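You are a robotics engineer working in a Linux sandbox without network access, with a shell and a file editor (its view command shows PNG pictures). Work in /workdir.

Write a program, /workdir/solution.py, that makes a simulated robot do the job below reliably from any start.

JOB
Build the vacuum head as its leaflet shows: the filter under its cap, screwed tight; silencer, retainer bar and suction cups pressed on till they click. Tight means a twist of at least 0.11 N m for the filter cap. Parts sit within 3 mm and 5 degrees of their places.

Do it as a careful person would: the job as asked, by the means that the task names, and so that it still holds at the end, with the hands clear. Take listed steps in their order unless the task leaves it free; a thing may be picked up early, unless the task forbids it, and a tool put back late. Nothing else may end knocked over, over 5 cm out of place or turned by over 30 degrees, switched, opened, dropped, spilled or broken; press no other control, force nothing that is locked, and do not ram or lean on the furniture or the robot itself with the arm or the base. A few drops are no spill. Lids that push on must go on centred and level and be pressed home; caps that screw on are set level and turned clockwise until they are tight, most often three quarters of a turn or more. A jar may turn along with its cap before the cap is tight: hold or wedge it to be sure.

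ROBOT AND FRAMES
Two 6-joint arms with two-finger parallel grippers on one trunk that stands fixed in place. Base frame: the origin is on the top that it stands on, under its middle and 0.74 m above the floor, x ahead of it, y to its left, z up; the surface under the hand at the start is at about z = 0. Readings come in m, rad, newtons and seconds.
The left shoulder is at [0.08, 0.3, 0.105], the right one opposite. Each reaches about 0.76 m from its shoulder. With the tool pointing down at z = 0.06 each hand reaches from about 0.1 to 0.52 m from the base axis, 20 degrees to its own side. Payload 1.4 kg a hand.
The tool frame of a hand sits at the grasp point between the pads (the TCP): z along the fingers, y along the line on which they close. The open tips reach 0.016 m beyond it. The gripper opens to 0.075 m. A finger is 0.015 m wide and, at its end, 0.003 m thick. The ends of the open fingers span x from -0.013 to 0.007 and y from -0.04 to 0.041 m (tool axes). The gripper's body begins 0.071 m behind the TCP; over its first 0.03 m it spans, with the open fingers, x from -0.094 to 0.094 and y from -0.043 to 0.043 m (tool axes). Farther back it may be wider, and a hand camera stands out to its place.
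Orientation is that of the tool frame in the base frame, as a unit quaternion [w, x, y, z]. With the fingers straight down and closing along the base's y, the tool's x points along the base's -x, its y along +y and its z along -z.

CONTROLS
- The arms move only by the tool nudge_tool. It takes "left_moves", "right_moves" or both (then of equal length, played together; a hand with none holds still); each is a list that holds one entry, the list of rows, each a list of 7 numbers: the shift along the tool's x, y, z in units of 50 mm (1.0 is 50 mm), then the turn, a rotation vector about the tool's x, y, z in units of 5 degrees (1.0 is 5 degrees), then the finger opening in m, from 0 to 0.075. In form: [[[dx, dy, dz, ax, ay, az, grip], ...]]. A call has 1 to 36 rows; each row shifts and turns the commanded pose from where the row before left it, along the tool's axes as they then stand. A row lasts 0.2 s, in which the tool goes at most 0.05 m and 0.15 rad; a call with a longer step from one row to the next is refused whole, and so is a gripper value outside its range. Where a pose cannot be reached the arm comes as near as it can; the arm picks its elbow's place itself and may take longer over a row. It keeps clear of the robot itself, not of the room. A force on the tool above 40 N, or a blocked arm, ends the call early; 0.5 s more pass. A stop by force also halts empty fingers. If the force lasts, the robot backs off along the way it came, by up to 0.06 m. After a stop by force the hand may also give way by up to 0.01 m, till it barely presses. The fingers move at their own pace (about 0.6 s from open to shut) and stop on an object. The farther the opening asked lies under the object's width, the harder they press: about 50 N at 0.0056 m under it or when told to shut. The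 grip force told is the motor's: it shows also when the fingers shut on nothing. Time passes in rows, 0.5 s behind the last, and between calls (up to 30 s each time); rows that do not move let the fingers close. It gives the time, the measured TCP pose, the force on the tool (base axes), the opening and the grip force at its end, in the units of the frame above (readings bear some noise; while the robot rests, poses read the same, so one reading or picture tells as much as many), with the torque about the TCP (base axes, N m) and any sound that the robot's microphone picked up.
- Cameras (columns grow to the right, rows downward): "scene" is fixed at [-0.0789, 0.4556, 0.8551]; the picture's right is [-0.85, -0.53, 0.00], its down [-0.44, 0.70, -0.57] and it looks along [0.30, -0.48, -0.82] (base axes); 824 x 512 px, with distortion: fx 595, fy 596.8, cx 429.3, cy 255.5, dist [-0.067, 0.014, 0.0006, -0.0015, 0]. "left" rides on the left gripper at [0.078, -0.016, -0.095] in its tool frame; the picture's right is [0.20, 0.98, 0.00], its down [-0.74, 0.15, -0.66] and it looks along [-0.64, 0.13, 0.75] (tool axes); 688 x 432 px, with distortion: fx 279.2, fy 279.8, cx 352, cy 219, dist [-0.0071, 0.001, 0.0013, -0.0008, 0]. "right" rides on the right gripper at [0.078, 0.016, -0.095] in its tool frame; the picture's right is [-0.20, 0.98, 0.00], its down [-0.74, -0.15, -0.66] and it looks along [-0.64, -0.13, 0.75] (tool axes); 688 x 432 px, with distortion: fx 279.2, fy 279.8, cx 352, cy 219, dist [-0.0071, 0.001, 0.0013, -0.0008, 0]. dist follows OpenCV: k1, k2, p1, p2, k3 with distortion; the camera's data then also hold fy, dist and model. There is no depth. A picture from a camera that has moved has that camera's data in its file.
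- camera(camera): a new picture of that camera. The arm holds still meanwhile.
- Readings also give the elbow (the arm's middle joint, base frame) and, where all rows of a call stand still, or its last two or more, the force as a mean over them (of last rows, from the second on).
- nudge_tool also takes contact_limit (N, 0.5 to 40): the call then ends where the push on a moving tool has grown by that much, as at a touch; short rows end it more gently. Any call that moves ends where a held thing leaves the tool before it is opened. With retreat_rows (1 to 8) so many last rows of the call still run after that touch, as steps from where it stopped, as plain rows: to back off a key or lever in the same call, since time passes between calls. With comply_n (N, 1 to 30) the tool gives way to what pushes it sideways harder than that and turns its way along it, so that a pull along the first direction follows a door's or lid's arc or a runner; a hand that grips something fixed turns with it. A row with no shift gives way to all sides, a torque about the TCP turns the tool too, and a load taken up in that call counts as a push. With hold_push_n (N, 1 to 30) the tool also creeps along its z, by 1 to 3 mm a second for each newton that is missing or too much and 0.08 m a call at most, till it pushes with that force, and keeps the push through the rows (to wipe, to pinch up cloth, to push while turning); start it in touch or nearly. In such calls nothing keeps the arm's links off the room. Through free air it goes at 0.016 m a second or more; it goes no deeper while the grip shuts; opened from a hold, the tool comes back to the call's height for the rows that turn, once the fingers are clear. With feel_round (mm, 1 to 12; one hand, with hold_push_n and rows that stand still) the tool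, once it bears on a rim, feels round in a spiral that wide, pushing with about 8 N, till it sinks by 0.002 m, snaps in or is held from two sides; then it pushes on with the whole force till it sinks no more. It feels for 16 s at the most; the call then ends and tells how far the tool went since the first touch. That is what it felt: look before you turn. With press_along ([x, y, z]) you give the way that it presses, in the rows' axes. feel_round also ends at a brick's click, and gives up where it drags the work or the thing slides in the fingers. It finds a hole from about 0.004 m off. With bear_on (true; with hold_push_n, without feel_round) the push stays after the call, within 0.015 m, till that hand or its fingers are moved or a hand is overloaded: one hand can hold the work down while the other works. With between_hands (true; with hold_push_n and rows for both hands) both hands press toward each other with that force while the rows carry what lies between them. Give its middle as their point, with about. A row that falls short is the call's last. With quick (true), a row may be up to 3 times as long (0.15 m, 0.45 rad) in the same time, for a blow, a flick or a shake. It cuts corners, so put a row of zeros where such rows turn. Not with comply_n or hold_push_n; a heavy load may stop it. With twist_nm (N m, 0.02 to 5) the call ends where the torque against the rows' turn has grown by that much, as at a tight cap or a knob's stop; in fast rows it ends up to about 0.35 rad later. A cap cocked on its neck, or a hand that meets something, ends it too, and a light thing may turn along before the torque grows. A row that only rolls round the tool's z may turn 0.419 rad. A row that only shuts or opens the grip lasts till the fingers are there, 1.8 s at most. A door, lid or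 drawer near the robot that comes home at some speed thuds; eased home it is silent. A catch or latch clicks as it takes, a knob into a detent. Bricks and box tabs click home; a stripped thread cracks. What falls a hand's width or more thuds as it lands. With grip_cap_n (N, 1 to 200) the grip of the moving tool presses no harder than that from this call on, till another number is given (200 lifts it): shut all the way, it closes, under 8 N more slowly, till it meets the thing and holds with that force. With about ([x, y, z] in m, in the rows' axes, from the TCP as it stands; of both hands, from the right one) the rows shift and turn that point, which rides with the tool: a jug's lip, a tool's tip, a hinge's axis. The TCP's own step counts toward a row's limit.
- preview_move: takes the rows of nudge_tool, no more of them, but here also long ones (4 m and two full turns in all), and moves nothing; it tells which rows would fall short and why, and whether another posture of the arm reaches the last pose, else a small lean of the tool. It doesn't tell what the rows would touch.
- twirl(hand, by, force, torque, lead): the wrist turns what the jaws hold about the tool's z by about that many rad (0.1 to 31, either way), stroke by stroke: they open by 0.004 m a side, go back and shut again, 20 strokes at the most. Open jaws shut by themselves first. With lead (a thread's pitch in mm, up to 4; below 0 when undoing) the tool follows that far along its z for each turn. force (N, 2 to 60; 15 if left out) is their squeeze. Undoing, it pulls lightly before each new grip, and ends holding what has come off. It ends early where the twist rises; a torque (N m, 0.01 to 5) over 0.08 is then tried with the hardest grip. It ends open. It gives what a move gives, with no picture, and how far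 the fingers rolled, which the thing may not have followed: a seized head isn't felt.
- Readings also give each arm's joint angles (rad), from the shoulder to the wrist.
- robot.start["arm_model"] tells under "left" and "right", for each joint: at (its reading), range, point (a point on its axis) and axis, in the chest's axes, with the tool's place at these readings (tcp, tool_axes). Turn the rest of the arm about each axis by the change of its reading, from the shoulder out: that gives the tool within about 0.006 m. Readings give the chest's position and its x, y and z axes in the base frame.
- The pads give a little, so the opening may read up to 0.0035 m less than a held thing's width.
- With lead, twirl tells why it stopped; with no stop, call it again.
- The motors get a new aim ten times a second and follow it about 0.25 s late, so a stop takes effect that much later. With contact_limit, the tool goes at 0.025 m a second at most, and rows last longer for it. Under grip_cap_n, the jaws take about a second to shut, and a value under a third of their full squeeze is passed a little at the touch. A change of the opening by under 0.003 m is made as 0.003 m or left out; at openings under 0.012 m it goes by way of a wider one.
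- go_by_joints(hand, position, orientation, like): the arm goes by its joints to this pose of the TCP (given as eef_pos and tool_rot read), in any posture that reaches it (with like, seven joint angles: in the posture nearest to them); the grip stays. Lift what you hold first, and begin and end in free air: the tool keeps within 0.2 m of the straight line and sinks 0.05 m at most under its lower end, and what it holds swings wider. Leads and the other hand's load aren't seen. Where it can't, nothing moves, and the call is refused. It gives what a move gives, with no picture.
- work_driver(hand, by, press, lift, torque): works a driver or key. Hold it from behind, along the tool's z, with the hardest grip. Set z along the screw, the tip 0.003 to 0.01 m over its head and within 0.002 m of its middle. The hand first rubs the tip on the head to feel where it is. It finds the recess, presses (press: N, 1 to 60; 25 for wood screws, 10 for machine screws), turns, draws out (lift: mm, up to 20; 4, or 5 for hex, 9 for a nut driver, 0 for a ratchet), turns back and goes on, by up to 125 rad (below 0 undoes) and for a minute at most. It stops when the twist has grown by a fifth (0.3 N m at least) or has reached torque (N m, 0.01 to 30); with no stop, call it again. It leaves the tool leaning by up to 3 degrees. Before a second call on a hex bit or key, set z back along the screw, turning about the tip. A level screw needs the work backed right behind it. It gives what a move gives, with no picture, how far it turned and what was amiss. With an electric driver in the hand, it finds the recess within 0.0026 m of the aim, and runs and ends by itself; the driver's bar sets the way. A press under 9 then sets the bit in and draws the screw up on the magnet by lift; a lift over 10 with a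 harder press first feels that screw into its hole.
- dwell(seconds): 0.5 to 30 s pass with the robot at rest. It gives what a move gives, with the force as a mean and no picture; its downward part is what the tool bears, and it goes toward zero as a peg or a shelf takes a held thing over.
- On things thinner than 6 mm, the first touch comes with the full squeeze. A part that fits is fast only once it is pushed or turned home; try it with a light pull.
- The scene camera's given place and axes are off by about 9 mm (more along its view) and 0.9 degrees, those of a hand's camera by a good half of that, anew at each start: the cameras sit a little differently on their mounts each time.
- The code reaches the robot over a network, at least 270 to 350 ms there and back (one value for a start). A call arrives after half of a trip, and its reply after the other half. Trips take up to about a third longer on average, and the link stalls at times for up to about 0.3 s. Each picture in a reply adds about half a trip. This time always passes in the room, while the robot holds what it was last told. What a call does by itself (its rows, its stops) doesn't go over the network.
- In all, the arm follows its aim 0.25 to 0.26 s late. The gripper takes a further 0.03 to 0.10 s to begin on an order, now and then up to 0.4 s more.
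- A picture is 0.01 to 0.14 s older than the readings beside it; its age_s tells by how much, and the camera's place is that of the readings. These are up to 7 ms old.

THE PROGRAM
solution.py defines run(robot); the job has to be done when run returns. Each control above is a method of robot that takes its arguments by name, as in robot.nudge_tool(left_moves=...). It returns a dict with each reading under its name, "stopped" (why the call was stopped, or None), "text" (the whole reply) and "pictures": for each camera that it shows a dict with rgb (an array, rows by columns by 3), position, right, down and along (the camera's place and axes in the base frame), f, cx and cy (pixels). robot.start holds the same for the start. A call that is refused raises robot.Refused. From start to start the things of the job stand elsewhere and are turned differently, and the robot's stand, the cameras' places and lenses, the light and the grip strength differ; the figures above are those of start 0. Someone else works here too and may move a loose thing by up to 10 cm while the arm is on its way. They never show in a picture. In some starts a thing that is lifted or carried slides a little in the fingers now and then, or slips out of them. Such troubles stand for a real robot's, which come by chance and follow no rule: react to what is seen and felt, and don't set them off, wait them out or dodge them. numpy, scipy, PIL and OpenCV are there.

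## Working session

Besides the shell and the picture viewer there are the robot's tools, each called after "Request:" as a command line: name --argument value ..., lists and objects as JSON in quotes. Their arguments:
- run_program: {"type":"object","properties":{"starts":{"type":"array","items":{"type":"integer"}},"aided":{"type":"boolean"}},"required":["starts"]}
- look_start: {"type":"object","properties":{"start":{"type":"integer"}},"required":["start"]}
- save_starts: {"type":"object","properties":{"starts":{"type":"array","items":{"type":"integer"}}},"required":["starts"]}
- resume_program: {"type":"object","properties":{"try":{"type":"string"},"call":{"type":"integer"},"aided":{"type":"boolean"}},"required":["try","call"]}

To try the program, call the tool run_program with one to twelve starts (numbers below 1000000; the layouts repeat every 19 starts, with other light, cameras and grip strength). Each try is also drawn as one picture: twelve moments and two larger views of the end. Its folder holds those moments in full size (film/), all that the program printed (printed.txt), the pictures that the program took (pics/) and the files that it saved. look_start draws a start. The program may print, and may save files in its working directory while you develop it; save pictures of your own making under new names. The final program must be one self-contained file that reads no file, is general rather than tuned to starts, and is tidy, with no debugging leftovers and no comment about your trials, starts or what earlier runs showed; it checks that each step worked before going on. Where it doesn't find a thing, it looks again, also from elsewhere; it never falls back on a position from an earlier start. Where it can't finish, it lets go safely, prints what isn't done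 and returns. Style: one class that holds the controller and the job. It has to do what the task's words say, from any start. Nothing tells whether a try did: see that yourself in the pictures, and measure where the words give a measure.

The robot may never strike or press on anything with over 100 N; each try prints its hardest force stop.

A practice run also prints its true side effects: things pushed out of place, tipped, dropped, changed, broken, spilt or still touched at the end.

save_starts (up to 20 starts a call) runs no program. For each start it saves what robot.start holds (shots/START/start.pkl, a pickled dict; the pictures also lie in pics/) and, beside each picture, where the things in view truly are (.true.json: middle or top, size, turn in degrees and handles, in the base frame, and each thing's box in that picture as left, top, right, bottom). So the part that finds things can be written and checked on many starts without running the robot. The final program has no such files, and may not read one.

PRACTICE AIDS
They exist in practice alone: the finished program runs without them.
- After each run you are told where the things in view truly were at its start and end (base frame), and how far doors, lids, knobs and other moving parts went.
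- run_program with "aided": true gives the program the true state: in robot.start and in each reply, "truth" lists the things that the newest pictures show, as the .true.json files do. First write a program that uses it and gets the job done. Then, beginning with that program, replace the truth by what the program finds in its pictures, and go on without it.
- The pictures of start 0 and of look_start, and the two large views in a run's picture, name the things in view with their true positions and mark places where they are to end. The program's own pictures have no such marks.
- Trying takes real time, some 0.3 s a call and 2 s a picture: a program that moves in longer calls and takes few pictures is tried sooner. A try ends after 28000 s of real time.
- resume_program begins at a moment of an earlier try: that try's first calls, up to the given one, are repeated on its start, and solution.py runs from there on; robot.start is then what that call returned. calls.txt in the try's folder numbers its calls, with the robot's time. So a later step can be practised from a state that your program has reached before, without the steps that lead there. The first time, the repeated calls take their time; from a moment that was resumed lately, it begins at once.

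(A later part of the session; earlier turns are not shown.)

```bash
cd /workdir; cat src/d_body.py src/e_parts.py src/f_find.py
```

```text
# ---------------------------------------------------------------- body and boards

TOP = 0.065
STEM_HOLES = [(x * MM, -0.031) for x in (-42, -14, 14, 42)]
SILENCER_HOLE, COLLAR = (0.040, 0.031), (-0.036, 0.031)
PADS = [(-0.0667, -0.0557), (0.0557, 0.0667)]
PAD_YS, PAD_TOP, COLLAR_TOP = (-0.0445, -0.0177), 0.0695, 0.077
BODY_SOLIDS = [hull(corners([-0.085, 0.085], [-0.07, 0.07], [-0.01, 0.012])),
               hull(corners([-0.07, 0.07], [-0.055, 0.055], [0, TOP])), hull(prism(0.0127, 0.06, COLLAR_TOP, *COLLAR)),
               *[hull(corners(xs, PAD_YS, [0.06, PAD_TOP])) for xs in PADS]]
BLOCK = (-0.0702, 0.0702), (-0.0552, 0.0552)
BODY_CORES = [hull(corners([-0.0695, 0.0695], [-0.0545, 0.0545], [0.027, 0.0645])),
              hull(prism(0.0115, 0.06, 0.0765, *COLLAR)),
              *[hull(corners(np.add(xs, [MM, -MM]), np.add(PAD_YS, [MM, -MM]), [0.06, 0.069])) for xs in PADS]]
BODY_SIDES = edge_model([(box_edge(*BLOCK, TOP, 0.004), ANY, 1), (box_edge(*BLOCK, 0.0255, 0.007), BRIGHT, 1),
                         (upright_edges(*BLOCK, np.arange(0.03, 0.063, 0.004)), ANY, 0),
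                         (box_edge((-0.085, 0.085), (-0.07, 0.07), 0.0108, 0.006), DARK, -1),
                         *[(box_edge(xs, PAD_YS, PAD_TOP, 0.004), DARK, -1) for xs in PADS]], BODY_CORES)
BODY_TOP = edge_model([(box_edge(*BLOCK, TOP, 0.004), ANY, -1),
                       *[(circle_edge(*hole, TOP, 0.0052, 14), DARK, 0) for hole in STEM_HOLES],
                       (circle_edge(*SILENCER_HOLE, TOP, 0.0061, 16), DARK, 0),
                       (circle_edge(*COLLAR, COLLAR_TOP, 0.00925, 20), DARK, 0),
                       *[(box_edge(xs, PAD_YS, TOP, 0.004), DARK, 1) for xs in PADS]], BODY_CORES)
BODY_COLLAR = moved_outline(round_outline(np.array([(TOP, 0.01265), (COLLAR_TOP, 0.01265)]), BRASS), shift(*COLLAR))


def body_outline(eye):
    """The body's edges; those on its top count only if it isn't seen edge-on."""
    pieces = [BODY_SIDES, BODY_COLLAR] + [BODY_TOP] * bool(unit(eye - TOP * UP)[2] > 0.14)
    return tuple(np.vstack(column) for column in zip(*(piece(eye) for piece in pieces)))


CELL = 0.002
GRID = np.stack(np.meshgrid(np.arange(0.04, 0.58, CELL), np.arange(-0.62, 0.62, CELL), indexing="ij"), -1)


def level_picture(view, height):
    """The view laid out on the grid at that height, and where on it the view sees well."""
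    points = np.dstack([GRID, np.full(GRID.shape[:2], height)])
    pixels = project(view, points)
    eye = view.pose[:3, 3]
    coarse = points[::2, ::2]
    covered = hidden(coarse.reshape(-1, 3), eye, view.blockers).reshape(coarse.shape[:2]).astype(np.uint8)
    covered = cv2.resize(cv2.dilate(covered, np.ones((3, 3))), GRID.shape[1::-1], interpolation=cv2.INTER_NEAREST)
    return sample(view.rgb, pixels), inside(view, pixels) & (covered == 0) & (unit(eye - points)[..., 2] > 0.3)


def best_placements(score_at, angles, count):
    """The best level poses for a score map that depends on the angle, each well apart from the better ones."""
    peaks = []
    for angle in angles:
        scores = score_at(angle)
        cell = np.unravel_index(scores.argmax(), scores.shape)
        peaks.append((scores[cell], shift(*GRID[cell]) @ turn("z", angle)))
    chosen = []
    for _, pose in sorted(peaks, key=lambda peak: -peak[0]):
        if all(np.linalg.norm(to_step(inverse(other) @ pose) * [1, 1, 1, 0, 0, 0.1]) > 0.015 for other in chosen):
            chosen.append(pose)
    return chosen[:count]


def gathered(image, spots, angle):
    """For each cell, the sum of the image at the spots turned by the angle round it."""
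    offsets = np.rint(np.asarray(spots) @ turn("z", angle)[:2, :2].T / CELL).astype(int)
    return sum(np.roll(image, -offset, (0, 1)) for offset in offsets)


def body_guesses(view):
    """Level poses at which the pattern of the body's top shows in a view."""
    rgb, seen = level_picture(view, TOP + 0.003)
    if not seen.any():
        return []
    logs = np.log(rgb + 12)
    light = logs.mean(2)
    spots = np.clip(cv2.morphologyEx(light, cv2.MORPH_BLACKHAT, np.ones((11, 11))) / 0.5, 0, 1) * seen
    plain = cv2.blur(np.where(seen, 0.3 - spots - (light < np.median(light[seen]) - 0.3), 0), (3, 3))
    spots = cv2.blur(cv2.dilate(spots, np.ones((3, 3))), (3, 3))
    colour = logs @ BRASS
    brass = cv2.blur(np.clip((colour - np.median(colour[seen])) / 0.3, 0, 1) * seen, (9, 9))
    marks = STEM_HOLES + [SILENCER_HOLE] + [(np.mean(xs), y) for xs in PADS for y in (-0.039, -0.023)]
    blank = [(x, y) for x in (-0.045, -0.015, 0.015, 0.045) for y in (-0.012, 0.006)] + [(0, 0.03), (0.015, 0.04)]
    return best_placements(lambda angle: gathered(spots, marks, angle) + gathered(plain, blank, angle)
                           + 4 * gathered(brass, [COLLAR], angle), np.arange(0, 360, 4) * DEG, 4)


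# ---------------------------------------------------------------- parts

def fit_part(views, kind, pose, axes, spread, wobble, reaches=(8, 6, 4, 3, 2, 2)):
    """Fits a part's pose; spread is its uncertainty at its middle, along and round the axes of another pose."""
    frame = shift(*middle_of(kind, pose) - axes[:3, 3]) @ axes
    inner = inverse(frame) @ pose
    fit = fit_outline(views, moved_outline(kind.outline, inner), frame, spread, reaches, wobble=wobble)
    fit.pose = fit.pose @ inner
    return fit


def middle_of(kind, pose):
    return pose[..., :3, 3] + kind.length / 2 * pose[..., :3, 2]


def ring_balls(radius, z, x=0.0, y=0.0):
    points = circle_edge(x, y, z, radius, int(radius / 0.001) + 3)[0]
    return np.c_[points, np.zeros(len(points))]


def side_grasps(candidates, balls):
    """Yields (tool pose, width, overlap) for the (tool pose, width, contact line) in which the pads hold enough."""
    for pose, width, (start, end) in candidates:
        solids = hand_shape("left", round(width / MM)).solids
        line = apply(inverse(pose), np.linspace(start, end, 60)) + [0, width / 2 + MM, 0]
        overlap = np.mean(distance_to(solids[0], line) < 0) * np.linalg.norm(np.subtract(end, start))
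        if overlap > 0.0075 and solid_gap(move_balls(inverse(pose), balls), solids) > -0.0008:
            yield pose, width, min(overlap, 0.018)


def end_grasps(length):
    """Yields the grasps that hold a round part between its two ends."""
    for roll, depth in product((-90, 90), (0.005, 0.008, 0.011)):
        yield hand_pose((0, 0, length / 2), 0.0, 90 * DEG) @ turn("z", roll * DEG) @ shift(0.002, 0, -depth), length, 0.0


def grasp_table(grasps):
    poses, widths, overlaps = (np.array(column) for column in zip(*grasps))
    return Record(poses=poses, widths=widths, overlaps=overlaps)


def outside(solids, points, margin=0.0):
    """Which points are farther than the margin from all the solids."""
    return np.all([distance_to(solid, points) > margin for solid in solids], 0)


def scatter(solids, balls):
    """Random points inside the solids, and random points of a shell round them."""
    points = np.random.default_rng(0).uniform(balls[:, :3].min(0) - 0.015, balls[:, :3].max(0) + 0.015, (12000, 3))
    return points[~outside(solids, points, -MM)], points[outside(solids, points, 0.002) & ~outside(solids, points, 0.007)]


def round_kind(name, look, squeeze, profile, zones, holes=(), two_ended=False, lit_depth=1.0):
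    """A round part with z from its lower end; zones (low, high, radius) may be gripped. All in mm."""
    profile, zones = np.array(profile) * MM, np.array(zones) * MM
    length = profile[-1, 0]
    heights = np.arange(0.004, length, 0.005)
    radii = np.min([np.interp(heights + offset, *profile.T) for offset in (-0.002, 0, 0.002)], 0)
    balls = np.vstack([np.c_[np.outer(heights, UP), np.min([radii, heights, length - heights], 0)],
                       *[ring_balls(radius, z) for z, radius in profile[[0, profile[:, 1].argmax(), -1]]]])
    candidates = [(hand_pose(height * UP, 0.0, tilt * DEG) @ shift(0.001, 0, -depth), 2 * radius, (low * UP, high * UP))
                  for (low, high, radius), tilt, depth in product(zones, range(-165, 181, 15), (0.003, 0.0105))
                  for height in np.arange(low + 0.002, high, 0.004)]
    solids = [hull(prism(max(first[1], second[1]), first[0], second[0]))
              for first, second in zip(profile, profile[1:]) if second[0] - first[0] > 0.002]
    return Record(name=name, look=look, squeeze=squeeze, length=length, radius=profile[:, 1].max(), balls=balls, solids=solids,
                  outline=round_outline(profile, look, [(z * MM, r * MM, facing) for z, r, facing in holes]),
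                  grasps=grasp_table([*side_grasps(candidates, balls), *end_grasps(length)]), turns=turn("z", np.arange(24) * 15 * DEG),
                  round=True, two_ended=two_ended, template=scatter(solids, balls), lit_depth=lit_depth)


def bar_kind():
    xs, ys, length = (-0.067, 0.067), (-0.016, 0.016), 0.011
    balls = np.vstack([beads((-0.063, y, z), (0.063, y, z), 0.004, 0.009) for y in (-0.012, 0, 0.012)
                       for z in (0.004, 0.007)])
    candidates = [(hand_pose((x, 0, 0.005), 0.0, tilt * DEG) @ shift(0.001, 0, -depth), 0.032,
                   ((xs[0], 0, 0.006), (xs[1], 0, 0.006)))
                  for x, tilt, depth in product(np.arange(-4, 5) * 0.014, range(-45, 46, 15), (0.007, 0.0105))]
    outline = edge_model([(box_edge(xs, ys, length, 0.004), ORANGE, -1), (box_edge(xs, ys, 0.0, 0.004), ORANGE, 1),
                          *[(circle_edge(x, 0, length, 0.0066, 14), DARK, 0) for x, _ in STEM_HOLES]])
    grasps, solids = grasp_table(side_grasps(candidates, balls)), [hull(corners(xs, ys, [0, length]))]
    grasps.overlaps -= 0.5 * np.abs(apply(grasps.poses, [[0, 0, 0.009]])[:, 0, 0])
    return Record(name="retainer bar", look=ORANGE, squeeze=45, length=length, radius=0.069, balls=balls,
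                  outline=outline, solids=solids, template=scatter(solids, balls), lit_depth=1.0,
                  grasps=grasps, turns=turn("z", np.array([0, np.pi])),
                  round=False, two_ended=True)


FILTER = round_kind("filter", ANY, 18, [(0, 8), (1, 9), (33, 9), (34, 8)], [(1, 33, 9)],
                    [(0, 8.4, -1), (34, 8.4, 1)], two_ended=True, lit_depth=0.009)
CAP = round_kind("filter cap", GREEN, 22, [(0, 16.6), (38.2, 16.6), (41, 13.8)], [(0, 38, 16.6)], [(0, 13, -1)])
SILENCER = round_kind("silencer", DARK, 35, [(0, 4.7), (1, 5.7), (11, 5.7), (11, 9.5), (43.4, 9.5), (44.9, 8)],
                      [(11, 43, 9.7), (0, 11, 5.7)])
STEM = round_kind("stem", BRASS, 35, [(0, 4.1), (0.8, 4.9), (15, 4.9), (15, 8.5), (17.6, 8.5), (17.6, 6), (43.9, 6),
                                  (45.4, 4.8), (45.4, 3.5), (51.6, 3.5), (52.9, 2.5)], [(18, 44, 6), (1, 15, 4.9)])
CUP = round_kind("suction cup", BLUE, 18, [(0, 8.1), (9.6, 8.1), (11.8, 10.3), (14.4, 8.1), (16.9, 10.3), (19.4, 8.1),
                                       (24, 10.6)], [(11, 24, 10.4), (0, 10, 8.1)])
BAR = bar_kind()


def step(kind, place, height, entry, rest=0.0, caught=0.006, play=0.0007, snaps=False):
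    """A part's seat on the body.

    The part meets its mate entry above the seat and rests loosely at rest above the seat. It has been caught by
    its mate when it is within caught of that, which it is if it comes down within about play of its axis.
    """
    return Record(kind=kind, seat=shift(*place, height), entry=entry, rest=rest, caught=caught, play=play, snaps=snaps)


STEPS = [step(FILTER, COLLAR, TOP, 0.012), step(CAP, COLLAR, TOP, 0.034, 0.005, 0.0035, 0.0004),
         step(SILENCER, SILENCER_HOLE, 0.054, 0.011, 0.0015, 0.005, snaps=True),
         *[step(STEM, hole, 0.05, 0.015) for hole in STEM_HOLES],
         step(BAR, (0, STEM_HOLES[0][1]), PAD_TOP, 0.0335, 0.0015, snaps=True),
         *[step(CUP, hole, 0.0954, 0.0076, 0.0045, snaps=True) for hole in STEM_HOLES]]

SLAB = hull(corners([-0.1, 0.1], [-0.07, 0.07], [-0.01, 0.008]))
SLAB_EDGES = [(box_edge((-0.1, 0.1), (-0.07, 0.07), 0.008, 0.008), ANY, 0),
              (box_edge((-0.055, 0.055), (-0.0675, -0.056), 0.008, 0.006), BRIGHT, 0)]
LABEL = hull(corners([-0.055, 0.055], [-0.0675, -0.056], [0, 0.016]))
RACK = hull(corners([-0.09, 0.09], [-0.04, -0.016], [0, 0.026]))
STEM_BOARD = Record(
    solids=[SLAB, RACK], dark_spots=[(x, -0.028) for x in np.arange(-0.08, 0.081, 0.016)],
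    balls=np.vstack([beads((x, 0.012, 0.011), (x, 0.058, 0.011), 0.0035, 0.006) for x in (-0.028, 0.028)]),
    outline=edge_model(SLAB_EDGES + [(box_edge((-0.09, 0.09), (-0.04, -0.016), 0.026, 0.006), ANY, 0)],
                       [RACK + [0, 0, 0, MM]]))
PINS = [(x, -0.028) for x in (-0.072, -0.024, 0.024, 0.072)]
CUP_BOARD = Record(
    solids=[SLAB], dark_spots=PINS + [(x + dx, 0.032) for x in (-0.064, 0.064) for dx in (-0.008, 0, 0.008)],
    balls=np.vstack([ring_balls(0.012, 0.012, -0.064, 0.032) + [0, 0, 0, 0.003], [[0.064, 0.032, 0.01, 0.01]],
                     ring_balls(0.008, 0.018, 0.064, 0.032) + [0, 0, 0, 0.0025], [[*pin, 0.012, 0.0035] for pin in PINS]]),
    outline=edge_model(SLAB_EDGES + [(circle_edge(-0.064, 0.032, 0.014, 0.0135, 40), DARK, -1),
                                     (circle_edge(0.064, 0.032, 0.02, 0.01, 40), DARK, -1)]))


# ---------------------------------------------------------------- finding things

VOXEL = 0.004
VOXELS = np.stack(np.meshgrid(np.arange(0.08, 0.56, VOXEL), np.arange(-0.6, 0.6, VOXEL),
                              np.arange(VOXEL / 2, 0.072, VOXEL), indexing="ij"), -1).astype(np.float32)
# Shades are logarithms of lightness, of red over green and of yellow over blue, all relative to the table's.
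SHADES = {"filter": (0.55, 0.05, 0.06), "filter cap": (-0.42, -0.5, 0.11), "silencer": (-0.75, 0.0, 0.0),
          "stem": (-0.4, 0.22, 0.95), "retainer bar": (-0.24, 0.78, 0.8), "suction cup": (-0.43, -0.44, -0.72),
          "teal": (-0.28, -0.42, -0.19), "table": (0.0, 0.0, 0.0), "plate": (-0.64, -0.1, -0.2)}
TO_SHADE = np.array([[1 / 3, 1, 0.5], [1 / 3, -1, 0.5], [1 / 3, 0, -1]], np.float32)


def pixel_weights(view):
    """How much every fourth pixel tells about the bench: nothing if it shows a blocker, most if it looks down."""
    eye, pixels = view.pose[:3, 3], np.dstack(np.meshgrid(*(np.arange(2, size, 4) for size in view.rgb.shape[1::-1])))
    rays = np.dstack([(pixels - view.centre) / view.focal, np.ones(pixels.shape[:2])]) @ view.pose[:3, :3].T
    floor = eye + rays * (0.008 - eye[2]) / np.minimum(rays[..., 2:], -0.05)
    covered = hidden(floor.reshape(-1, 3), eye, view.blockers).reshape(floor.shape[:2]).astype(np.uint8)
    return np.maximum(-unit(rays)[..., 2] - 0.25, 0) * (cv2.dilate(covered, np.ones((3, 3))) == 0)


def with_shades(views):
    """Yields the views of one camera with each pixel's lightness and the number of its nearest shade."""
    pictures = [np.log(view.rgb + np.float32(12)) @ TO_SHADE for view in views]
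    cast = np.median([picture[::8, ::8] for picture in pictures], (0, 1, 2))
    for view, picture in zip(views, pictures):
        shades = picture - cast
        grey = (np.abs(shades[2::4, 2::4, 1:]).max(-1) < 0.1) & (pixel_weights(view) > 0.2)
        shades[..., 0] -= np.median(shades[2::4, 2::4, 0][grey]) if grey.any() else 0
        light = np.clip(shades[..., 0], -0.5, 0.5)
        around = cv2.medianBlur(np.uint8(np.clip(shades[2::4, 2::4, 0] * 100 + 128, 0, 255)), 25)
        shades[..., 0] -= np.maximum(cv2.resize((around - np.float32(128)) / 100, light.shape[::-1]), -0.3)
        distances = [(shades - np.float32(shade)) ** 2 @ np.float32([0.15, 1, 1]) for shade in SHADES.values()]
        yield changed(view, light=light, shades=np.argmin(distances, 0).astype(np.uint8))


def vote(views):
    """For each shade, the share of the views that show it at each voxel; under "light", the mean lightness."""
    points = VOXELS.reshape(-1, 3)
    sums = np.zeros((len(points), len(SHADES) + 2), np.float32)
    for view in views:
        pixels = project(view, points)
        seen = np.flatnonzero(inside(view, pixels))
        column, row = np.rint(pixels[seen]).astype(int).T
        weight = pixel_weights(view)[row // 4, column // 4]
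        sums[seen, view.shades[row, column]] += weight
        sums[seen, -2] += weight * view.light[row, column]
        sums[seen, -1] += weight
    shares = (sums[:, :-1] / (sums[:, -1:] + 0.3)).T.reshape(-1, *VOXELS.shape[:3])
    return dict(zip([*SHADES, "light"], shares))


def voxel_values(volume, points):
    cells = np.clip(np.rint((points - VOXELS[0, 0, 0]) / VOXEL).astype(int), 0, np.array(volume.shape) - 1)
    return volume[cells[..., 0], cells[..., 1], cells[..., 2]]


def carved(volume, solids, margin):
    """The volume with nothing left in and near the solids."""
    volume, cells = volume.copy(), np.nonzero(volume)
    volume[cells] *= outside(solids, VOXELS[cells], margin)
    return volume


def nearest_views(views, point, count):
    """The views that show a point best."""
    seen = [view for view in views if inside(view, project(view, point), 12)
            and not hidden(point[None], view.pose[:3, 3], view.blockers)[0]]
    return sorted(seen, key=lambda view: np.linalg.norm(view.pose[:3, 3] - point))[:count]


def find_leaflets(votes):
    """The half-space behind the leaflets, from their bright lower edge."""
    poses = np.array([shift(x) @ turn("z", yaw * DEG) for x in np.arange(0.38, 0.55, 0.002) for yaw in range(-5, 6)])
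    front, behind = (voxel_values(votes["light"], apply(poses, corners(xs, np.arange(-0.4, 0.4, 0.01), [0])))
                     for xs in ([-0.004, -0.008], [0.002, 0.006]))
    return placed(poses[(behind - front).sum(1).argmax()], np.array([[-0.82, 0.0, 0.572, -0.002]]))


def find_cloth(votes, leaflets):
    """Solids round the folded shirts, which are teal or as yellow as brass."""
    layer = ((votes["stem"] + votes["teal"])[..., 5] > 0.6) & outside([leaflets], VOXELS[..., 5, :])
    layer = cv2.morphologyEx(cv2.morphologyEx(layer.astype(np.uint8), cv2.MORPH_CLOSE, np.ones((3, 3))),
                             cv2.MORPH_OPEN, np.ones((9, 9)))
    count, patches = cv2.connectedComponents(layer)
    flats = [VOXELS[patches == k, 0, :2] for k in range(1, count)]
    return [hull(np.vstack([np.c_[flat, np.full(len(flat), z)] for z in (-0.01, 0.028)]))
            for flat in flats if len(flat) * VOXEL ** 2 > 0.003]


def find_boards(votes, views, solids):
    """The boards that show outside the solids, found by their bright labels and their outlines."""
    points = np.dstack([GRID, np.full(GRID.shape[:2], 0.007)])
    light = voxel_values(votes["light"], points)
    detail = np.clip(light - cv2.blur(light, (25, 25)), -0.2, 0.2) * outside(solids, points, 0.005)
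    label = [(x, -0.062) for x in np.arange(-0.05, 0.051, 0.01)]
    edges = [(x, y) for x in (-0.103, 0.103) for y in (-0.05, 0, 0.05)] + [(x, -0.073) for x, _ in label[::2]]
    boards, kinds = [], [STEM_BOARD, CUP_BOARD]
    while kinds:
        guesses = best_placements(lambda angle: 1.5 * gathered(detail, label, angle) - gathered(
            detail, edges + kinds[0].dark_spots, angle), np.arange(0, 360, 3) * DEG, 4)
        fits = [(fit_outline(nearest_views(views, guess[:3, 3] + 0.01 * UP, 6), kind.outline, guess @ turn("z", yaw),
                             [0.005, 0.005, 0.001, 0.005, 0.005, 0.05], (8, 5, 3, 2), wobble=0.0007), k)
                for guess, yaw, (k, kind) in product(guesses, (0, np.pi), enumerate(kinds))]
        fit, k = max(fits, key=lambda pair: pair[0].quality)
        if fit.quality < 0.45:
            break
        boards.append(Record(kind=kinds.pop(k), pose=level(fit.pose, 0.0)))
        detail *= outside([placed(boards[-1].pose, SLAB)], points)
    return boards


def resting_poses(kind):
    """The ways in which a part may stand, lie or lean on the table or a board, its middle over the origin."""
    attitudes, bases = turn("z", np.arange(0, 180, 6) * DEG), (0, 0.007, 0.014)
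    if kind.round:
        attitudes, bases = np.concatenate([
            turn("z", np.arange(0, 360 if tilt % 180 else 1, 15) * DEG) @ turn("x", tilt * DEG)
            for tilt in (0, 60, 75, 90, 105, 120, 180) if tilt <= 90 or not kind.two_ended]), (0, 0.009)
    poses = attitudes @ shift(z=-kind.length / 2)
    balls = move_balls(poses, kind.balls)
    return np.concatenate([shift(z=base - (balls[..., 2] - balls[..., 3]).min(1)) @ poses for base in bases])


def template(kind, pose):
    """Points inside a part, where it shows its shade, and points of a shell round them."""
    points = [apply(pose, spots) for spots in kind.template]
    lowest = max(points[0][:, 2].max() - kind.lit_depth, 0.0)
    return [spots[spots[:, 2] > lowest][:80] for spots in points]


def template_scores(share, kind, poses):
    """For each pose, shifted to each column of voxels, by how much the votes inside exceed those round it."""
    rim, (rows, columns, _) = 22, share.shape
    padded = np.pad(np.moveaxis(share, 2, 0), [(0, 2), (rim, rim), (rim, rim)], "edge")
    scores = np.zeros((len(poses), rows, columns), np.float32)
    for score, pose in zip(scores, poses):
        for points, sign in zip(template(kind, pose), (1, -1)):
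            cells = np.rint(points / VOXEL + [rim, rim, -0.5]).astype(int)
            score += sign * sum(padded[z, x:x + rows, y:y + columns] for x, y, z in cells) / len(cells)
    return scores


def painted(view, kind):
    """The view with the pixels of the kind's shade in a colour that fits its look, and all others grey."""
    colour = np.uint8(128 + 120 * (kind.look if kind.look.any() else BRIGHT))
    rgb = np.where((view.shades == list(SHADES).index(kind.name))[..., None], colour, np.uint8(128))
    return changed(view, rgb=cv2.GaussianBlur(rgb, (0, 0), 1.2))


def best_fit(kind, starts, views):
    """The best fit of a part from one of the poses, either way round, or from a little along its axis."""
    masks = [painted(view, kind) for view in views]

    def refined(pose, rough=True):
        lean = 0.02 if abs(pose[2, 2]) > 0.99 else 0.2
        spread = [0.005, 0.005, 0.004, lean, lean, 0.2]
        if rough:
            pose = fit_part(masks, kind, pose, np.eye(4), spread, 0.0007, (10, 6, 4)).pose
        return fit_part(views, kind, pose, np.eye(4), spread, 0.0007, (4, 3, 2))

    ways = [np.eye(4), shift(z=kind.length) @ turn("x", np.pi)][:1 if kind.two_ended else 2]
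    fits = [refined(pose @ way) for pose, way in product(starts, ways)]
    best = max(fits, key=lambda fit: fit.quality)
    if best.quality < 0.8:
        fits += [refined(best.pose @ way @ shift(z=along * MM), False)
                 for way, along in product(ways, (-14, -10, -6, -3, 0, 3, 6, 10, 14))]
        fits.append(refined(max(fits, key=lambda fit: fit.quality * fit.count).pose, False))
    most = max(fit.count for fit in fits)
    return max(fits, key=lambda fit: fit.quality * (fit.count / max(most, 1)) ** 0.3)


def find_parts(kind, share, views, count, doubt):
    """The poses of up to count parts of a kind, from the votes for its shade, the views and the doubt of a pose."""
    attitudes = resting_poses(kind)
    scores, columns = template_scores(share, kind, attitudes), VOXELS[..., 0, :2]
    found = []
    for _ in range(count + 6):
        if scores.max() < 0.1 or sum(merit > 1.15 for merit, _ in found) == count:
            break
        near = np.linalg.norm(columns - columns.reshape(-1, 2)[scores.max(0).argmax()], axis=-1) < 0.013
        poses = shift(*columns[near][scores[:, near].argmax(1)].T) @ attitudes
        starts = []
        for pose in poses[np.argsort(-scores[:, near].max(1) - (np.abs(poses[:, 2, 2]) > 0.99))]:
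            if all(abs(pose[:3, 2] @ other[:3, 2]) < 0.85 for other in starts):
                starts.append(pose)
        scores[:, near] = 0
        seen = nearest_views(views, middle_of(kind, starts[0]), 7)
        if len(seen) < 3:
            continue
        fit = best_fit(kind, starts[:4], seen)
        inner, shell = template(kind, fit.pose)
        if not len(inner):
            continue
        peak = voxel_values(share, inner).mean() - voxel_values(share, shell).mean()
        merit = fit.quality + peak - doubt(fit.pose)
        if fit.quality > 0.45 and peak > 0.15 and merit > 0.85:
            found.append((merit, fit.pose))
            share = carved(share, [placed(fit.pose, solid) for solid in kind.solids], 0.002)
            scores[:, np.linalg.norm(columns[..., None, :] - inner[::4, :2], axis=-1).min(-1) < 0.008] = 0
    return [pose for _, pose in sorted(found, key=lambda pair: -pair[0])[:count]]
```

```bash
cd /workdir; cat src/m_ctrl.py
```

```text
# ---------------------------------------------------------------- the controller and the job

SURVEY = [(0.33, 0.27, 0.15, 0, 3), (0.29, 0.40, 0.17, 50, 10), (0.26, 0.20, 0.17, 90, -10), (0.32, 0.0, 0.17, 70, -10),
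          (0.26, 0.04, 0.17, 70, -10), (0.26, 0.08, 0.17, -90, 10), (0.32, 0.16, 0.17, -130, -10),
          (0.29, 0.28, 0.17, -130, -10), (0.29, 0.36, 0.14, -50, -10), (0.35, 0.44, 0.17, -90, -10),
          (0.23, 0.44, 0.17, -90, -10)]  # x, y, z, heading, pitch
SURVEY_BEHIND = [(0.2, 0.52, 0.15, 165, -10), (0.14, 0.54, 0.17, -170, -5), (0.09, 0.56, 0.15, 170, -10),
                 (0.3, 0.54, 0.15, 70, 0), (0.24, 0.13, 0.15, -160, -10), (0.22, 0.04, 0.17, 180, 0)]
SEARCH_SHIFTS = [(0, 0, 0), (0, 0, 0.02), (0, 0, TOP), (-0.14, 0.12, 0), (-0.14, -0.12, 0)]  # table, shirts, body, edges
CIRCLING = [(15, 0, -90, 0.08), (35, 25, -45, 0.09), (55, 0, 0, 0.1), (35, -25, 45, 0.09), (15, 0, 90, 0.08),
            (20, 0, 0, 0.07), (45, 30, 0, 0.1), (45, -30, 0, 0.1)]  # pitch, swing, roll, distance

JOINT_SWEEP = np.array([2.5, 2.5, 2.5, 1.5, 1.2, 1])  # how much each joint moves the hand about
STAND_OFF = 0.04
PICK_ROOM, RELEASE_ROOM = 0.012, 0.007
HOVER = 0.004
NEAREST_LEAFLETS = np.array([[-0.85, 0.0, 0.53, 0.357]])  # the hands stay short of this till they have seen them
ATTEMPTS = 14


def shortfall(text):
    """By how many metres a reply says that the arm falls short of a row."""
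    return max(map(float, re.findall(r"short by ([\d.]+) m", text)), default=0.0)


class VacuumHeadBuilder:
    """Drives both arms, keeps a model of the bench up to date and builds the vacuum head."""

    def __init__(self, robot):
        self.robot = robot
        self.reading = robot.start
        self.random = np.random.default_rng(0)
        self.command = {hand: self.read_pose(hand) for hand in SIDE}
        self.grip = dict.fromkeys(SIDE, FULL_OPENING)
        self.squeeze = dict.fromkeys(SIDE)
        self.held = dict.fromkeys(SIDE)
        self.mount = dict(MOUNT)
        self.errors = {hand: np.zeros(len(ARM_ERROR_SPREAD)) for hand in SIDE}
        self.snaps = self.setbacks = 0
        self.outdated = True
        self.views, self.sightings, self.body_places = [], [], []
        self.leaflets = NEAREST_LEAFLETS
        self.barred = {hand: [] for hand in SIDE}
        self.boards, self.cloth, self.parts, self.blanks = [], [], [], []

    # ------------------------------------------------------------ state of the arms

    def read_pose(self, hand):
        pose = shift(*self.reading[hand + "_eef_pos"])
        pose[:3, :3] = Rotation.from_quat(np.roll(self.reading[hand + "_tool_rot"], -1)).as_matrix()
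        return pose

    def opening(self, hand):
        return self.reading[hand + "_gripper_width"]

    def force(self, hand):
        return np.array(self.reading.get(hand + "_mean force", self.reading[hand + "_ft_force"]), float)

    def corrected(self, hand, pose):
        """The true pose of the tool for a pose as the arm reads it."""
        return true_tool(hand, arm_joints(hand, pose)[0], self.errors[hand])

    def as_read(self, hand, pose):
        """The pose that the arm reads when the tool truly has this one."""
        read = pose
        for _ in range(4):
            read = read @ inverse(self.corrected(hand, read)) @ pose
        return read

    def tool(self, hand):
        """Where the tool was last sent."""
        return self.corrected(hand, self.command[hand])

    def felt_tool(self, hand):
        """Where the tool has got to by the readings."""
        return self.corrected(hand, self.read_pose(hand))

    def slack(self, hand, poses):
        """How far the joints stay inside their ranges at true poses; less than nothing near barred poses."""
        near = poses @ inverse(self.corrected(hand, poses)) @ poses
        slack = np.minimum(arm_joints(hand, near)[1], arm_joints(hand, poses)[1] + 0.15)
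        for pose in self.barred[hand]:
            slack = np.where(np.linalg.norm((poses - pose) * [1, 1, 1, 25], axis=(-2, -1)) < 0.8, -1.0, slack)
        return slack

    @property
    def body(self):
        return self.body_places[-1]

    @property
    def in_hand(self):
        return self.held["left"] or self.held["right"]

    # ------------------------------------------------------------ keeping clear

    def part_pose(self, part):
        if part.hand:
            return self.tool(part.hand) @ part.pose
        return self.body @ part.pose if part.mounted else part.pose

    def obstacles(self, without=(), give=0.0):
        """The things on the bench, as solids and balls; cloth may be pushed aside by give."""
        solids = [np.array([[0.0, 0.0, 1.0, 0.0]]), self.leaflets, *[solid + [0, 0, 0, give] for solid in self.cloth]]
        balls = [FIXTURES]
        if self.body_places:
            solids += [placed(self.body, solid) for solid in BODY_SOLIDS]
        for board in self.boards:
            solids += [placed(board.pose, solid) for solid in board.kind.solids]
            balls.append(move_balls(board.pose, board.kind.balls))
        balls += [move_balls(self.part_pose(part), part.kind.balls) for part in self.parts
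                  if not part.hand and not any(part is other for other in without)]
        return Record(solids=solids, balls=np.vstack(balls))

    def clearance(self, hand, poses, opening, bench, load=None, other=None):
        """For a stack of tool poses, the least gap from the hand and its load to the bench and the other arm."""
        shape = hand_shape(hand, round(opening / MM))
        rounded = shape.camera if load is None else np.vstack([shape.camera, load])
        gaps = []
        for chunk in np.array_split(poses, len(poses) // 100 + 1):
            edges, balls = move_balls(chunk, shape.edges), move_balls(chunk, rounded)
            links = link_balls(hand, arm_joints(hand, chunk)[0])
            found = [solid_gap(np.concatenate([edges, balls, links], 1), bench.solids), ball_gap(balls, bench.balls),
                     solid_gap(move_balls(inverse(chunk), bench.balls), shape.solids)]
            if other is not None:
                found += [ball_gap(np.concatenate([balls, links], 1), other) - 0.012,
                          solid_gap(move_balls(inverse(chunk), other), shape.solids) - 0.012]
            gaps.append(np.min(found, 0))
        return np.concatenate(gaps)

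    def load_balls(self, hand):
        part = self.held[hand]
        return None if part is None else move_balls(part.pose, part.kind.balls)

    def other_balls(self, hand, tools=None):
        """Balls round the other arm and its load, where it is or with its tool at each of these poses."""
        other, balls = OTHER[hand], []
        shape, load = hand_shape(other, round(self.opening(other) / MM)), self.load_balls(other)
        carried = np.vstack([shape.edges, shape.camera] + ([] if load is None else [load]))
        for tool in [self.tool(other)] if tools is None else tools:
            balls += [move_balls(tool, carried), link_balls(other, arm_joints(other, tool)[0])]
        return np.vstack(balls)

    def routes(self, hand, goal):
        """Yields free ways to the goal by up to two stops, as stacks of tool poses, the short and low ones first."""
        bench, load, other = self.obstacles(), self.load_balls(hand), self.other_balls(hand)
        ends = np.array([self.tool(hand), goal])
        stops, end_slack = arm_joints(hand, ends)[0], self.slack(hand, ends)
        end_gaps = self.clearance(hand, ends, self.opening(hand), bench, load, other)

        def free(joints):
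            poses = arm_frames(hand, joints)[-1]
            away = np.abs(joints[:, None] - stops[:2]).max(2)
            needed = np.minimum((end_gaps - 0.002 + 0.06 * away).min(1), 0.018)
            return ((self.clearance(hand, poses, self.opening(hand), bench, load, other) >= needed)
                    & (self.slack(hand, poses) > np.minimum(end_slack[0] + away[:, 0], 0) - 0.015))

        @lru_cache(None)
        def leg(first, second):
            count = int(np.abs((stops[second] - stops[first]) * JOINT_SWEEP).max() / 0.06) + 2
            joints = np.linspace(stops[first], stops[second], count)[1:]
            return joints if free(joints[::-4]).all() and free(joints).all() else None

        if end_gaps[1] < -0.008 or end_slack[1] < -0.015:
            return
        if leg(0, 1) is not None:
            yield arm_frames(hand, leg(0, 1))[-1]
        detours = self.detours(hand, *stops)
        stops = np.vstack([stops, detours[free(detours)]])
        heights = arm_frames(hand, stops)[-1][2:, 2, 3] * (4 if load is None else 25)
        lengths = np.linalg.norm((stops[:, None] - stops) * JOINT_SWEEP, axis=2)
        costs = lengths[0, 2:, None] + lengths[2:, 2:] + lengths[2:, 1] + np.maximum(heights[:, None], heights)
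        pairs = (pair for pair in (np.c_[np.unravel_index(costs.argsort(None), costs.shape)] + 2).tolist()
                 if leg(0, pair[0]) is not None and leg(pair[1], 1) is not None)
        for rank, (first, second) in enumerate(pairs):
            if np.sqrt(rank).is_integer() and leg(first, second) is not None:
                yield arm_frames(hand, np.vstack([leg(0, first), leg(first, second), leg(second, 1)]))[-1]

    def detours(self, hand, start, end, count=300):
        """Random postures above and round the straight way between two postures, most of them near its ends."""
        share, size = self.random.uniform([-0.7, 0.1], [1.7, 1], (count, 2)).T
        east, north, up, back = size * self.random.uniform([-0.08, -0.08, 0, 0], [0.08, 0.08, 0.16, 0.06], (count, 4)).T
        poses = arm_frames(hand, start + np.outer(np.clip(share, 0, 1), end - start))[-1]
        joints = arm_joints(hand, shift(east, north, up) @ poses @ shift(z=-back))[0]
        return np.clip(joints + self.random.normal(0, 0.2 * size, (6, count)).T, JOINT_LOW + 0.08, JOINT_HIGH - 0.08)

    def allowed(self, hand, poses):
        """Asks the robot whether the arm can follow true poses; bars a pose at which it would meet its body."""
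        poses = poses[np.linspace(len(poses) - 1, 0, min(len(poses), 36)).astype(int)[::-1]]
        text = self.robot.preview_move(**self.moves(hand, self.as_read(hand, poses), self.grip[hand]))["text"]
        clash = re.search(r"row (\d+): the arm would meet the robot's body", text)
        if clash:
            self.barred[hand].append(poses[int(clash[1]) - 1])
        return "would meet" not in text and shortfall(text) < 0.004

    # ------------------------------------------------------------ moving

    def take_reply(self, reply):
        self.reading = reply
        sounds = " ".join(re.findall(r"^heard.*", reply["text"], re.MULTILINE))
        self.snaps += ("snap" in sounds or "click" in sounds) - ("pop" in sounds)
        return reply

    def moves(self, hand, targets, opening):
        """The rows that lead through poses as the arm reads them."""
        poses = np.concatenate([[self.command[hand]], targets])
        steps = to_step(inverse(poses[:-1]) @ poses[1:]) / np.repeat([0.05, 5 * DEG], 3)
        return {hand + "_moves": [np.c_[steps, np.full(len(steps), opening)].tolist()]}

    def send(self, hand, targets, **options):
        """Moves through poses as the arm reads them, one row each; tells whether it was stopped on the way."""
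        for first in range(0, len(targets), 36):
            chunk = targets[first:first + 36]
            reply = self.take_reply(self.robot.nudge_tool(**self.moves(hand, chunk, self.grip[hand]), **options))
            stopped = bool(reply["stopped"]) or shortfall(reply["text"]) > 0.004
            self.command[hand] = self.read_pose(hand) if stopped else chunk[-1]
            if stopped:
                return True
        return False

    def follow(self, hand, poses, stride=0.04, rest=1, ending=(), **options):
        """Moves along true poses in rows of at most stride metres, then rests for some rows."""
        targets, last = [], self.command[hand]
        fine = []
        for target in self.as_read(hand, np.asarray(poses)):
            fine += list(between(fine[-1] if fine else last, target, 1 + int(4 * row_size(
                fine[-1] if fine else last, target, stride))))
        for here, following in zip(fine, fine[1:]):
            if row_size(last, following, stride) > 1:
                targets.append(here)
                last = here
        targets += [fine[-1], *ending]
        return self.send(hand, np.array(targets + targets[-1:] * rest), **options)

    def slide(self, hand, goal, stride=0.012, **options):
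        """Moves straight to a true pose."""
        return self.follow(hand, between(self.tool(hand), goal, 4), stride, **options)

    def travel(self, hand, goal, onward=()):
        """Moves to a true pose round whatever is in the way, if the arm can then go onward; tells whether it did."""
        ways = (way for way in islice(self.routes(hand, goal), 3) if self.allowed(hand, np.array([*way, *onward])))
        way = next(ways, None)
        if way is None or self.follow(hand, way, ending=self.swing_in(hand, goal)):
            return False
        self.keep_step(hand)
        return True

    def keep_step(self, hand):
        """Draws the record of the command toward the reading of a free hand, as the robot's aim drifts under load."""
        self.command[hand] = between(self.command[hand], self.read_pose(hand), 2)[0]

    def swing_in(self, hand, goal):
        """The rows that end a move with the first joint turning one way, which takes up its play."""
        pivot = shift(SHOULDER[0], SHOULDER[1] * SIDE[hand])
        return list(pivot @ turn("z", np.array([-0.012, -0.012, -0.006, 0])) @ inverse(pivot) @ self.as_read(hand, goal))

    def set_grip(self, hand, opening, squeeze=None):
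        options = {} if squeeze in (None, self.squeeze[hand]) else {"grip_cap_n": squeeze}
        self.squeeze[hand] = squeeze or self.squeeze[hand]
        self.grip[hand] = min(opening, FULL_OPENING)
        self.send(hand, np.array([self.command[hand]] * 2), **options)

    # ------------------------------------------------------------ looking and calibrating

    def photograph(self, hand):
        view = make_view(self.robot.camera(camera=hand)["pictures"][hand])
        view.hand, view.opening = hand, self.opening(hand)
        view.joints = arm_joints(hand, view.pose @ inverse(MOUNT[hand]))[0]
        view.other = self.command[OTHER[hand]], self.opening(OTHER[hand])
        view.fix = np.eye(4)
        self.locate(view)
        return view

    def locate(self, view):
        """Brings a view's camera pose and the hands that block it in line with the calibration."""
        view.tool = true_tool(view.hand, view.joints, self.errors[view.hand]) @ view.fix
        view.pose = view.tool @ self.mount[view.hand]
        other = OTHER[view.hand]
        other_tool = self.corrected(other, view.other[0])
        view.hands = [placed(view.tool, solid) - [0, 0, 0, 0.001]
                      for solid in hand_shape(view.hand, round(view.opening / MM)).solids[:5]]
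        view.hands += [placed(other_tool, solid) - [0, 0, 0, 0.002]
                       for solid in hand_shape(other, round(view.other[1] / MM)).solids]
        view.blockers = view.hands

    def part_solids(self, without=None):
        return [placed(self.part_pose(part), solid) for part in self.parts if part is not without
                for solid in part.kind.solids]

    def screens(self, without=None):
        """The things on the bench that may hide something, apart from the body and one part."""
        boards = [placed(board.pose, solid) for board in self.boards for solid in board.kind.solids]
        return self.part_solids(without) + [solid + [0, 0, 0, 0.002] for solid in boards + self.cloth]

    def part_view(self, view, part=None):
        """The view with all that may hide a part among its blockers."""
        body = [placed(self.body, solid) + [0, 0, 0, 0.0005] for solid in BODY_SOLIDS[1:]]
        return changed(view, blockers=view.hands + self.screens(part) + body)

    def body_view(self, view):
        """The view with all that may hide the body among its blockers."""
        return changed(view, blockers=view.hands + self.screens())

    def fit_mount(self, hand, views):
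        """Finds how the camera sits on the hand from the outline of the fingers."""
        fixed = [changed(view, pose=MOUNT[hand], blockers=[]) for view in views]
        outline, guess = finger_outline(views[0].opening), np.eye(4)
        starts = [guess] + [slide_onto_edges(view, outline, guess, 30) for view in fixed[:3]]
        fits = [fit_outline(fixed, outline, guess, [0.006] * 3 + [0.005] * 3, (16, 10, 6, 4, 3, 2, 2), start)
                for start in starts]
        self.mount[hand] = inverse(max(fits, key=lambda fit: fit.quality).pose) @ MOUNT[hand]

    def track_body(self, view):
        """Fits the body in a view, starting from where it is thought to be."""
        view = self.body_view(view)
        settled = sum(sighting.hand == view.hand for sighting in self.sightings) >= 4
        if settled:
            fit = fit_outline([view], body_outline, self.body, [0.004] * 3 + [0.015] * 3, (4, 3, 2, 2))
            if fit.quality > 0.65:
                return fit
        start = slide_onto_edges(view, body_outline, self.body, 12 if settled else 36)
        return fit_outline([view], body_outline, self.body, [0.012] * 3 + [0.05] * 3, (9, 6, 4, 3, 2, 2), start)

    def search_body(self, view):
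        """Seeks the body anywhere in a view."""
        fits = [fit_outline([view], body_outline, shift(z=z) @ guess, [0.012] * 3 + [0.06] * 3, (12, 9, 6, 4, 3, 2))
                for guess in body_guesses(view) for z in (0, -0.012, 0.012)]
        return max(fits, key=lambda fit: fit.quality * (fit.count > 150), default=NO_FIT)

    def note_sighting(self, view, fit):
        """Keeps a good fit of the body as a measurement for the calibration."""
        if fit.quality < 0.65 or fit.count < 90:
            return False
        relative = inverse(view.pose) @ fit.pose
        lever = inverse(fit.pose) @ view.tool[:, 3]
        carry = np.eye(6)
        carry[:3, 3:] = -np.cross(lever[:3], np.eye(3))
        covariance = (np.linalg.inv(fit.information + np.eye(6))
                      + carry @ np.diag(np.repeat([0.0004, 0.002], 3) ** 2) @ carry.T)
        self.sightings.append(Record(hand=view.hand, joints=view.joints, relative=relative,
                                     place=len(self.body_places) - 1,
                                     whiten=np.linalg.cholesky(np.linalg.inv(covariance)).T))
        return True

    def calibrate(self):
        """Solves for the errors of both arms and the place of the body from all sightings."""
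        size = len(ARM_ERROR_SPREAD)
        groups = [(k, hand, [s for s in self.sightings if s.hand == hand]) for k, hand in enumerate(SIDE)]
        groups = [(k, hand, np.array([s.joints for s in seen]), inverse(np.array([s.relative for s in seen])),
                   np.array([s.whiten for s in seen]), [s.place for s in seen]) for k, hand, seen in groups if seen]

        def bodies(x):
            east, north, yaw = x[2 * size:].reshape(-1, 3).T * 0.01
            return np.array(self.body_places) @ shift(east, north) @ turn("z", yaw)

        def misfits(x):
            found = []
            for k, hand, joints, measured, whiten, places in groups:
                cameras = true_tool(hand, joints, x[k * size:(k + 1) * size] * ARM_ERROR_SPREAD) @ self.mount[hand]
                found.append(np.einsum("nij,nj->ni", whiten, to_step(measured @ inverse(cameras) @ bodies(x)[places])))
            return np.vstack(found)

        x = np.r_[np.concatenate([self.errors[hand] / ARM_ERROR_SPREAD for hand in SIDE]),
                  np.zeros(3 * len(self.body_places))]
        prior = np.r_[np.ones(2 * size), np.full(3 * len(self.body_places), 1e-4)]
        for _ in range(2):
            misfit = misfits(x)
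            slopes = np.stack([(misfits(x + 1e-4 * step) - misfit) / 1e-4 for step in np.eye(len(x))], -1)
            weights = np.ones(len(misfit))
            for _ in range(4):
                weighted = slopes * weights[:, None, None]
                step = -np.linalg.solve(np.einsum("nij,nik->jk", weighted, slopes) + np.diag(prior),
                                        np.einsum("nij,ni->j", weighted, misfit) + prior * x)
                weights = 1 / (1 + ((misfit + slopes @ step) ** 2).sum(1) / 25)
            x = x + step
        self.body_places = list(bodies(x))
        for k, hand in enumerate(SIDE):
            self.errors[hand] = x[k * size:(k + 1) * size] * ARM_ERROR_SPREAD
        for view in self.views:
            self.locate(view)
```

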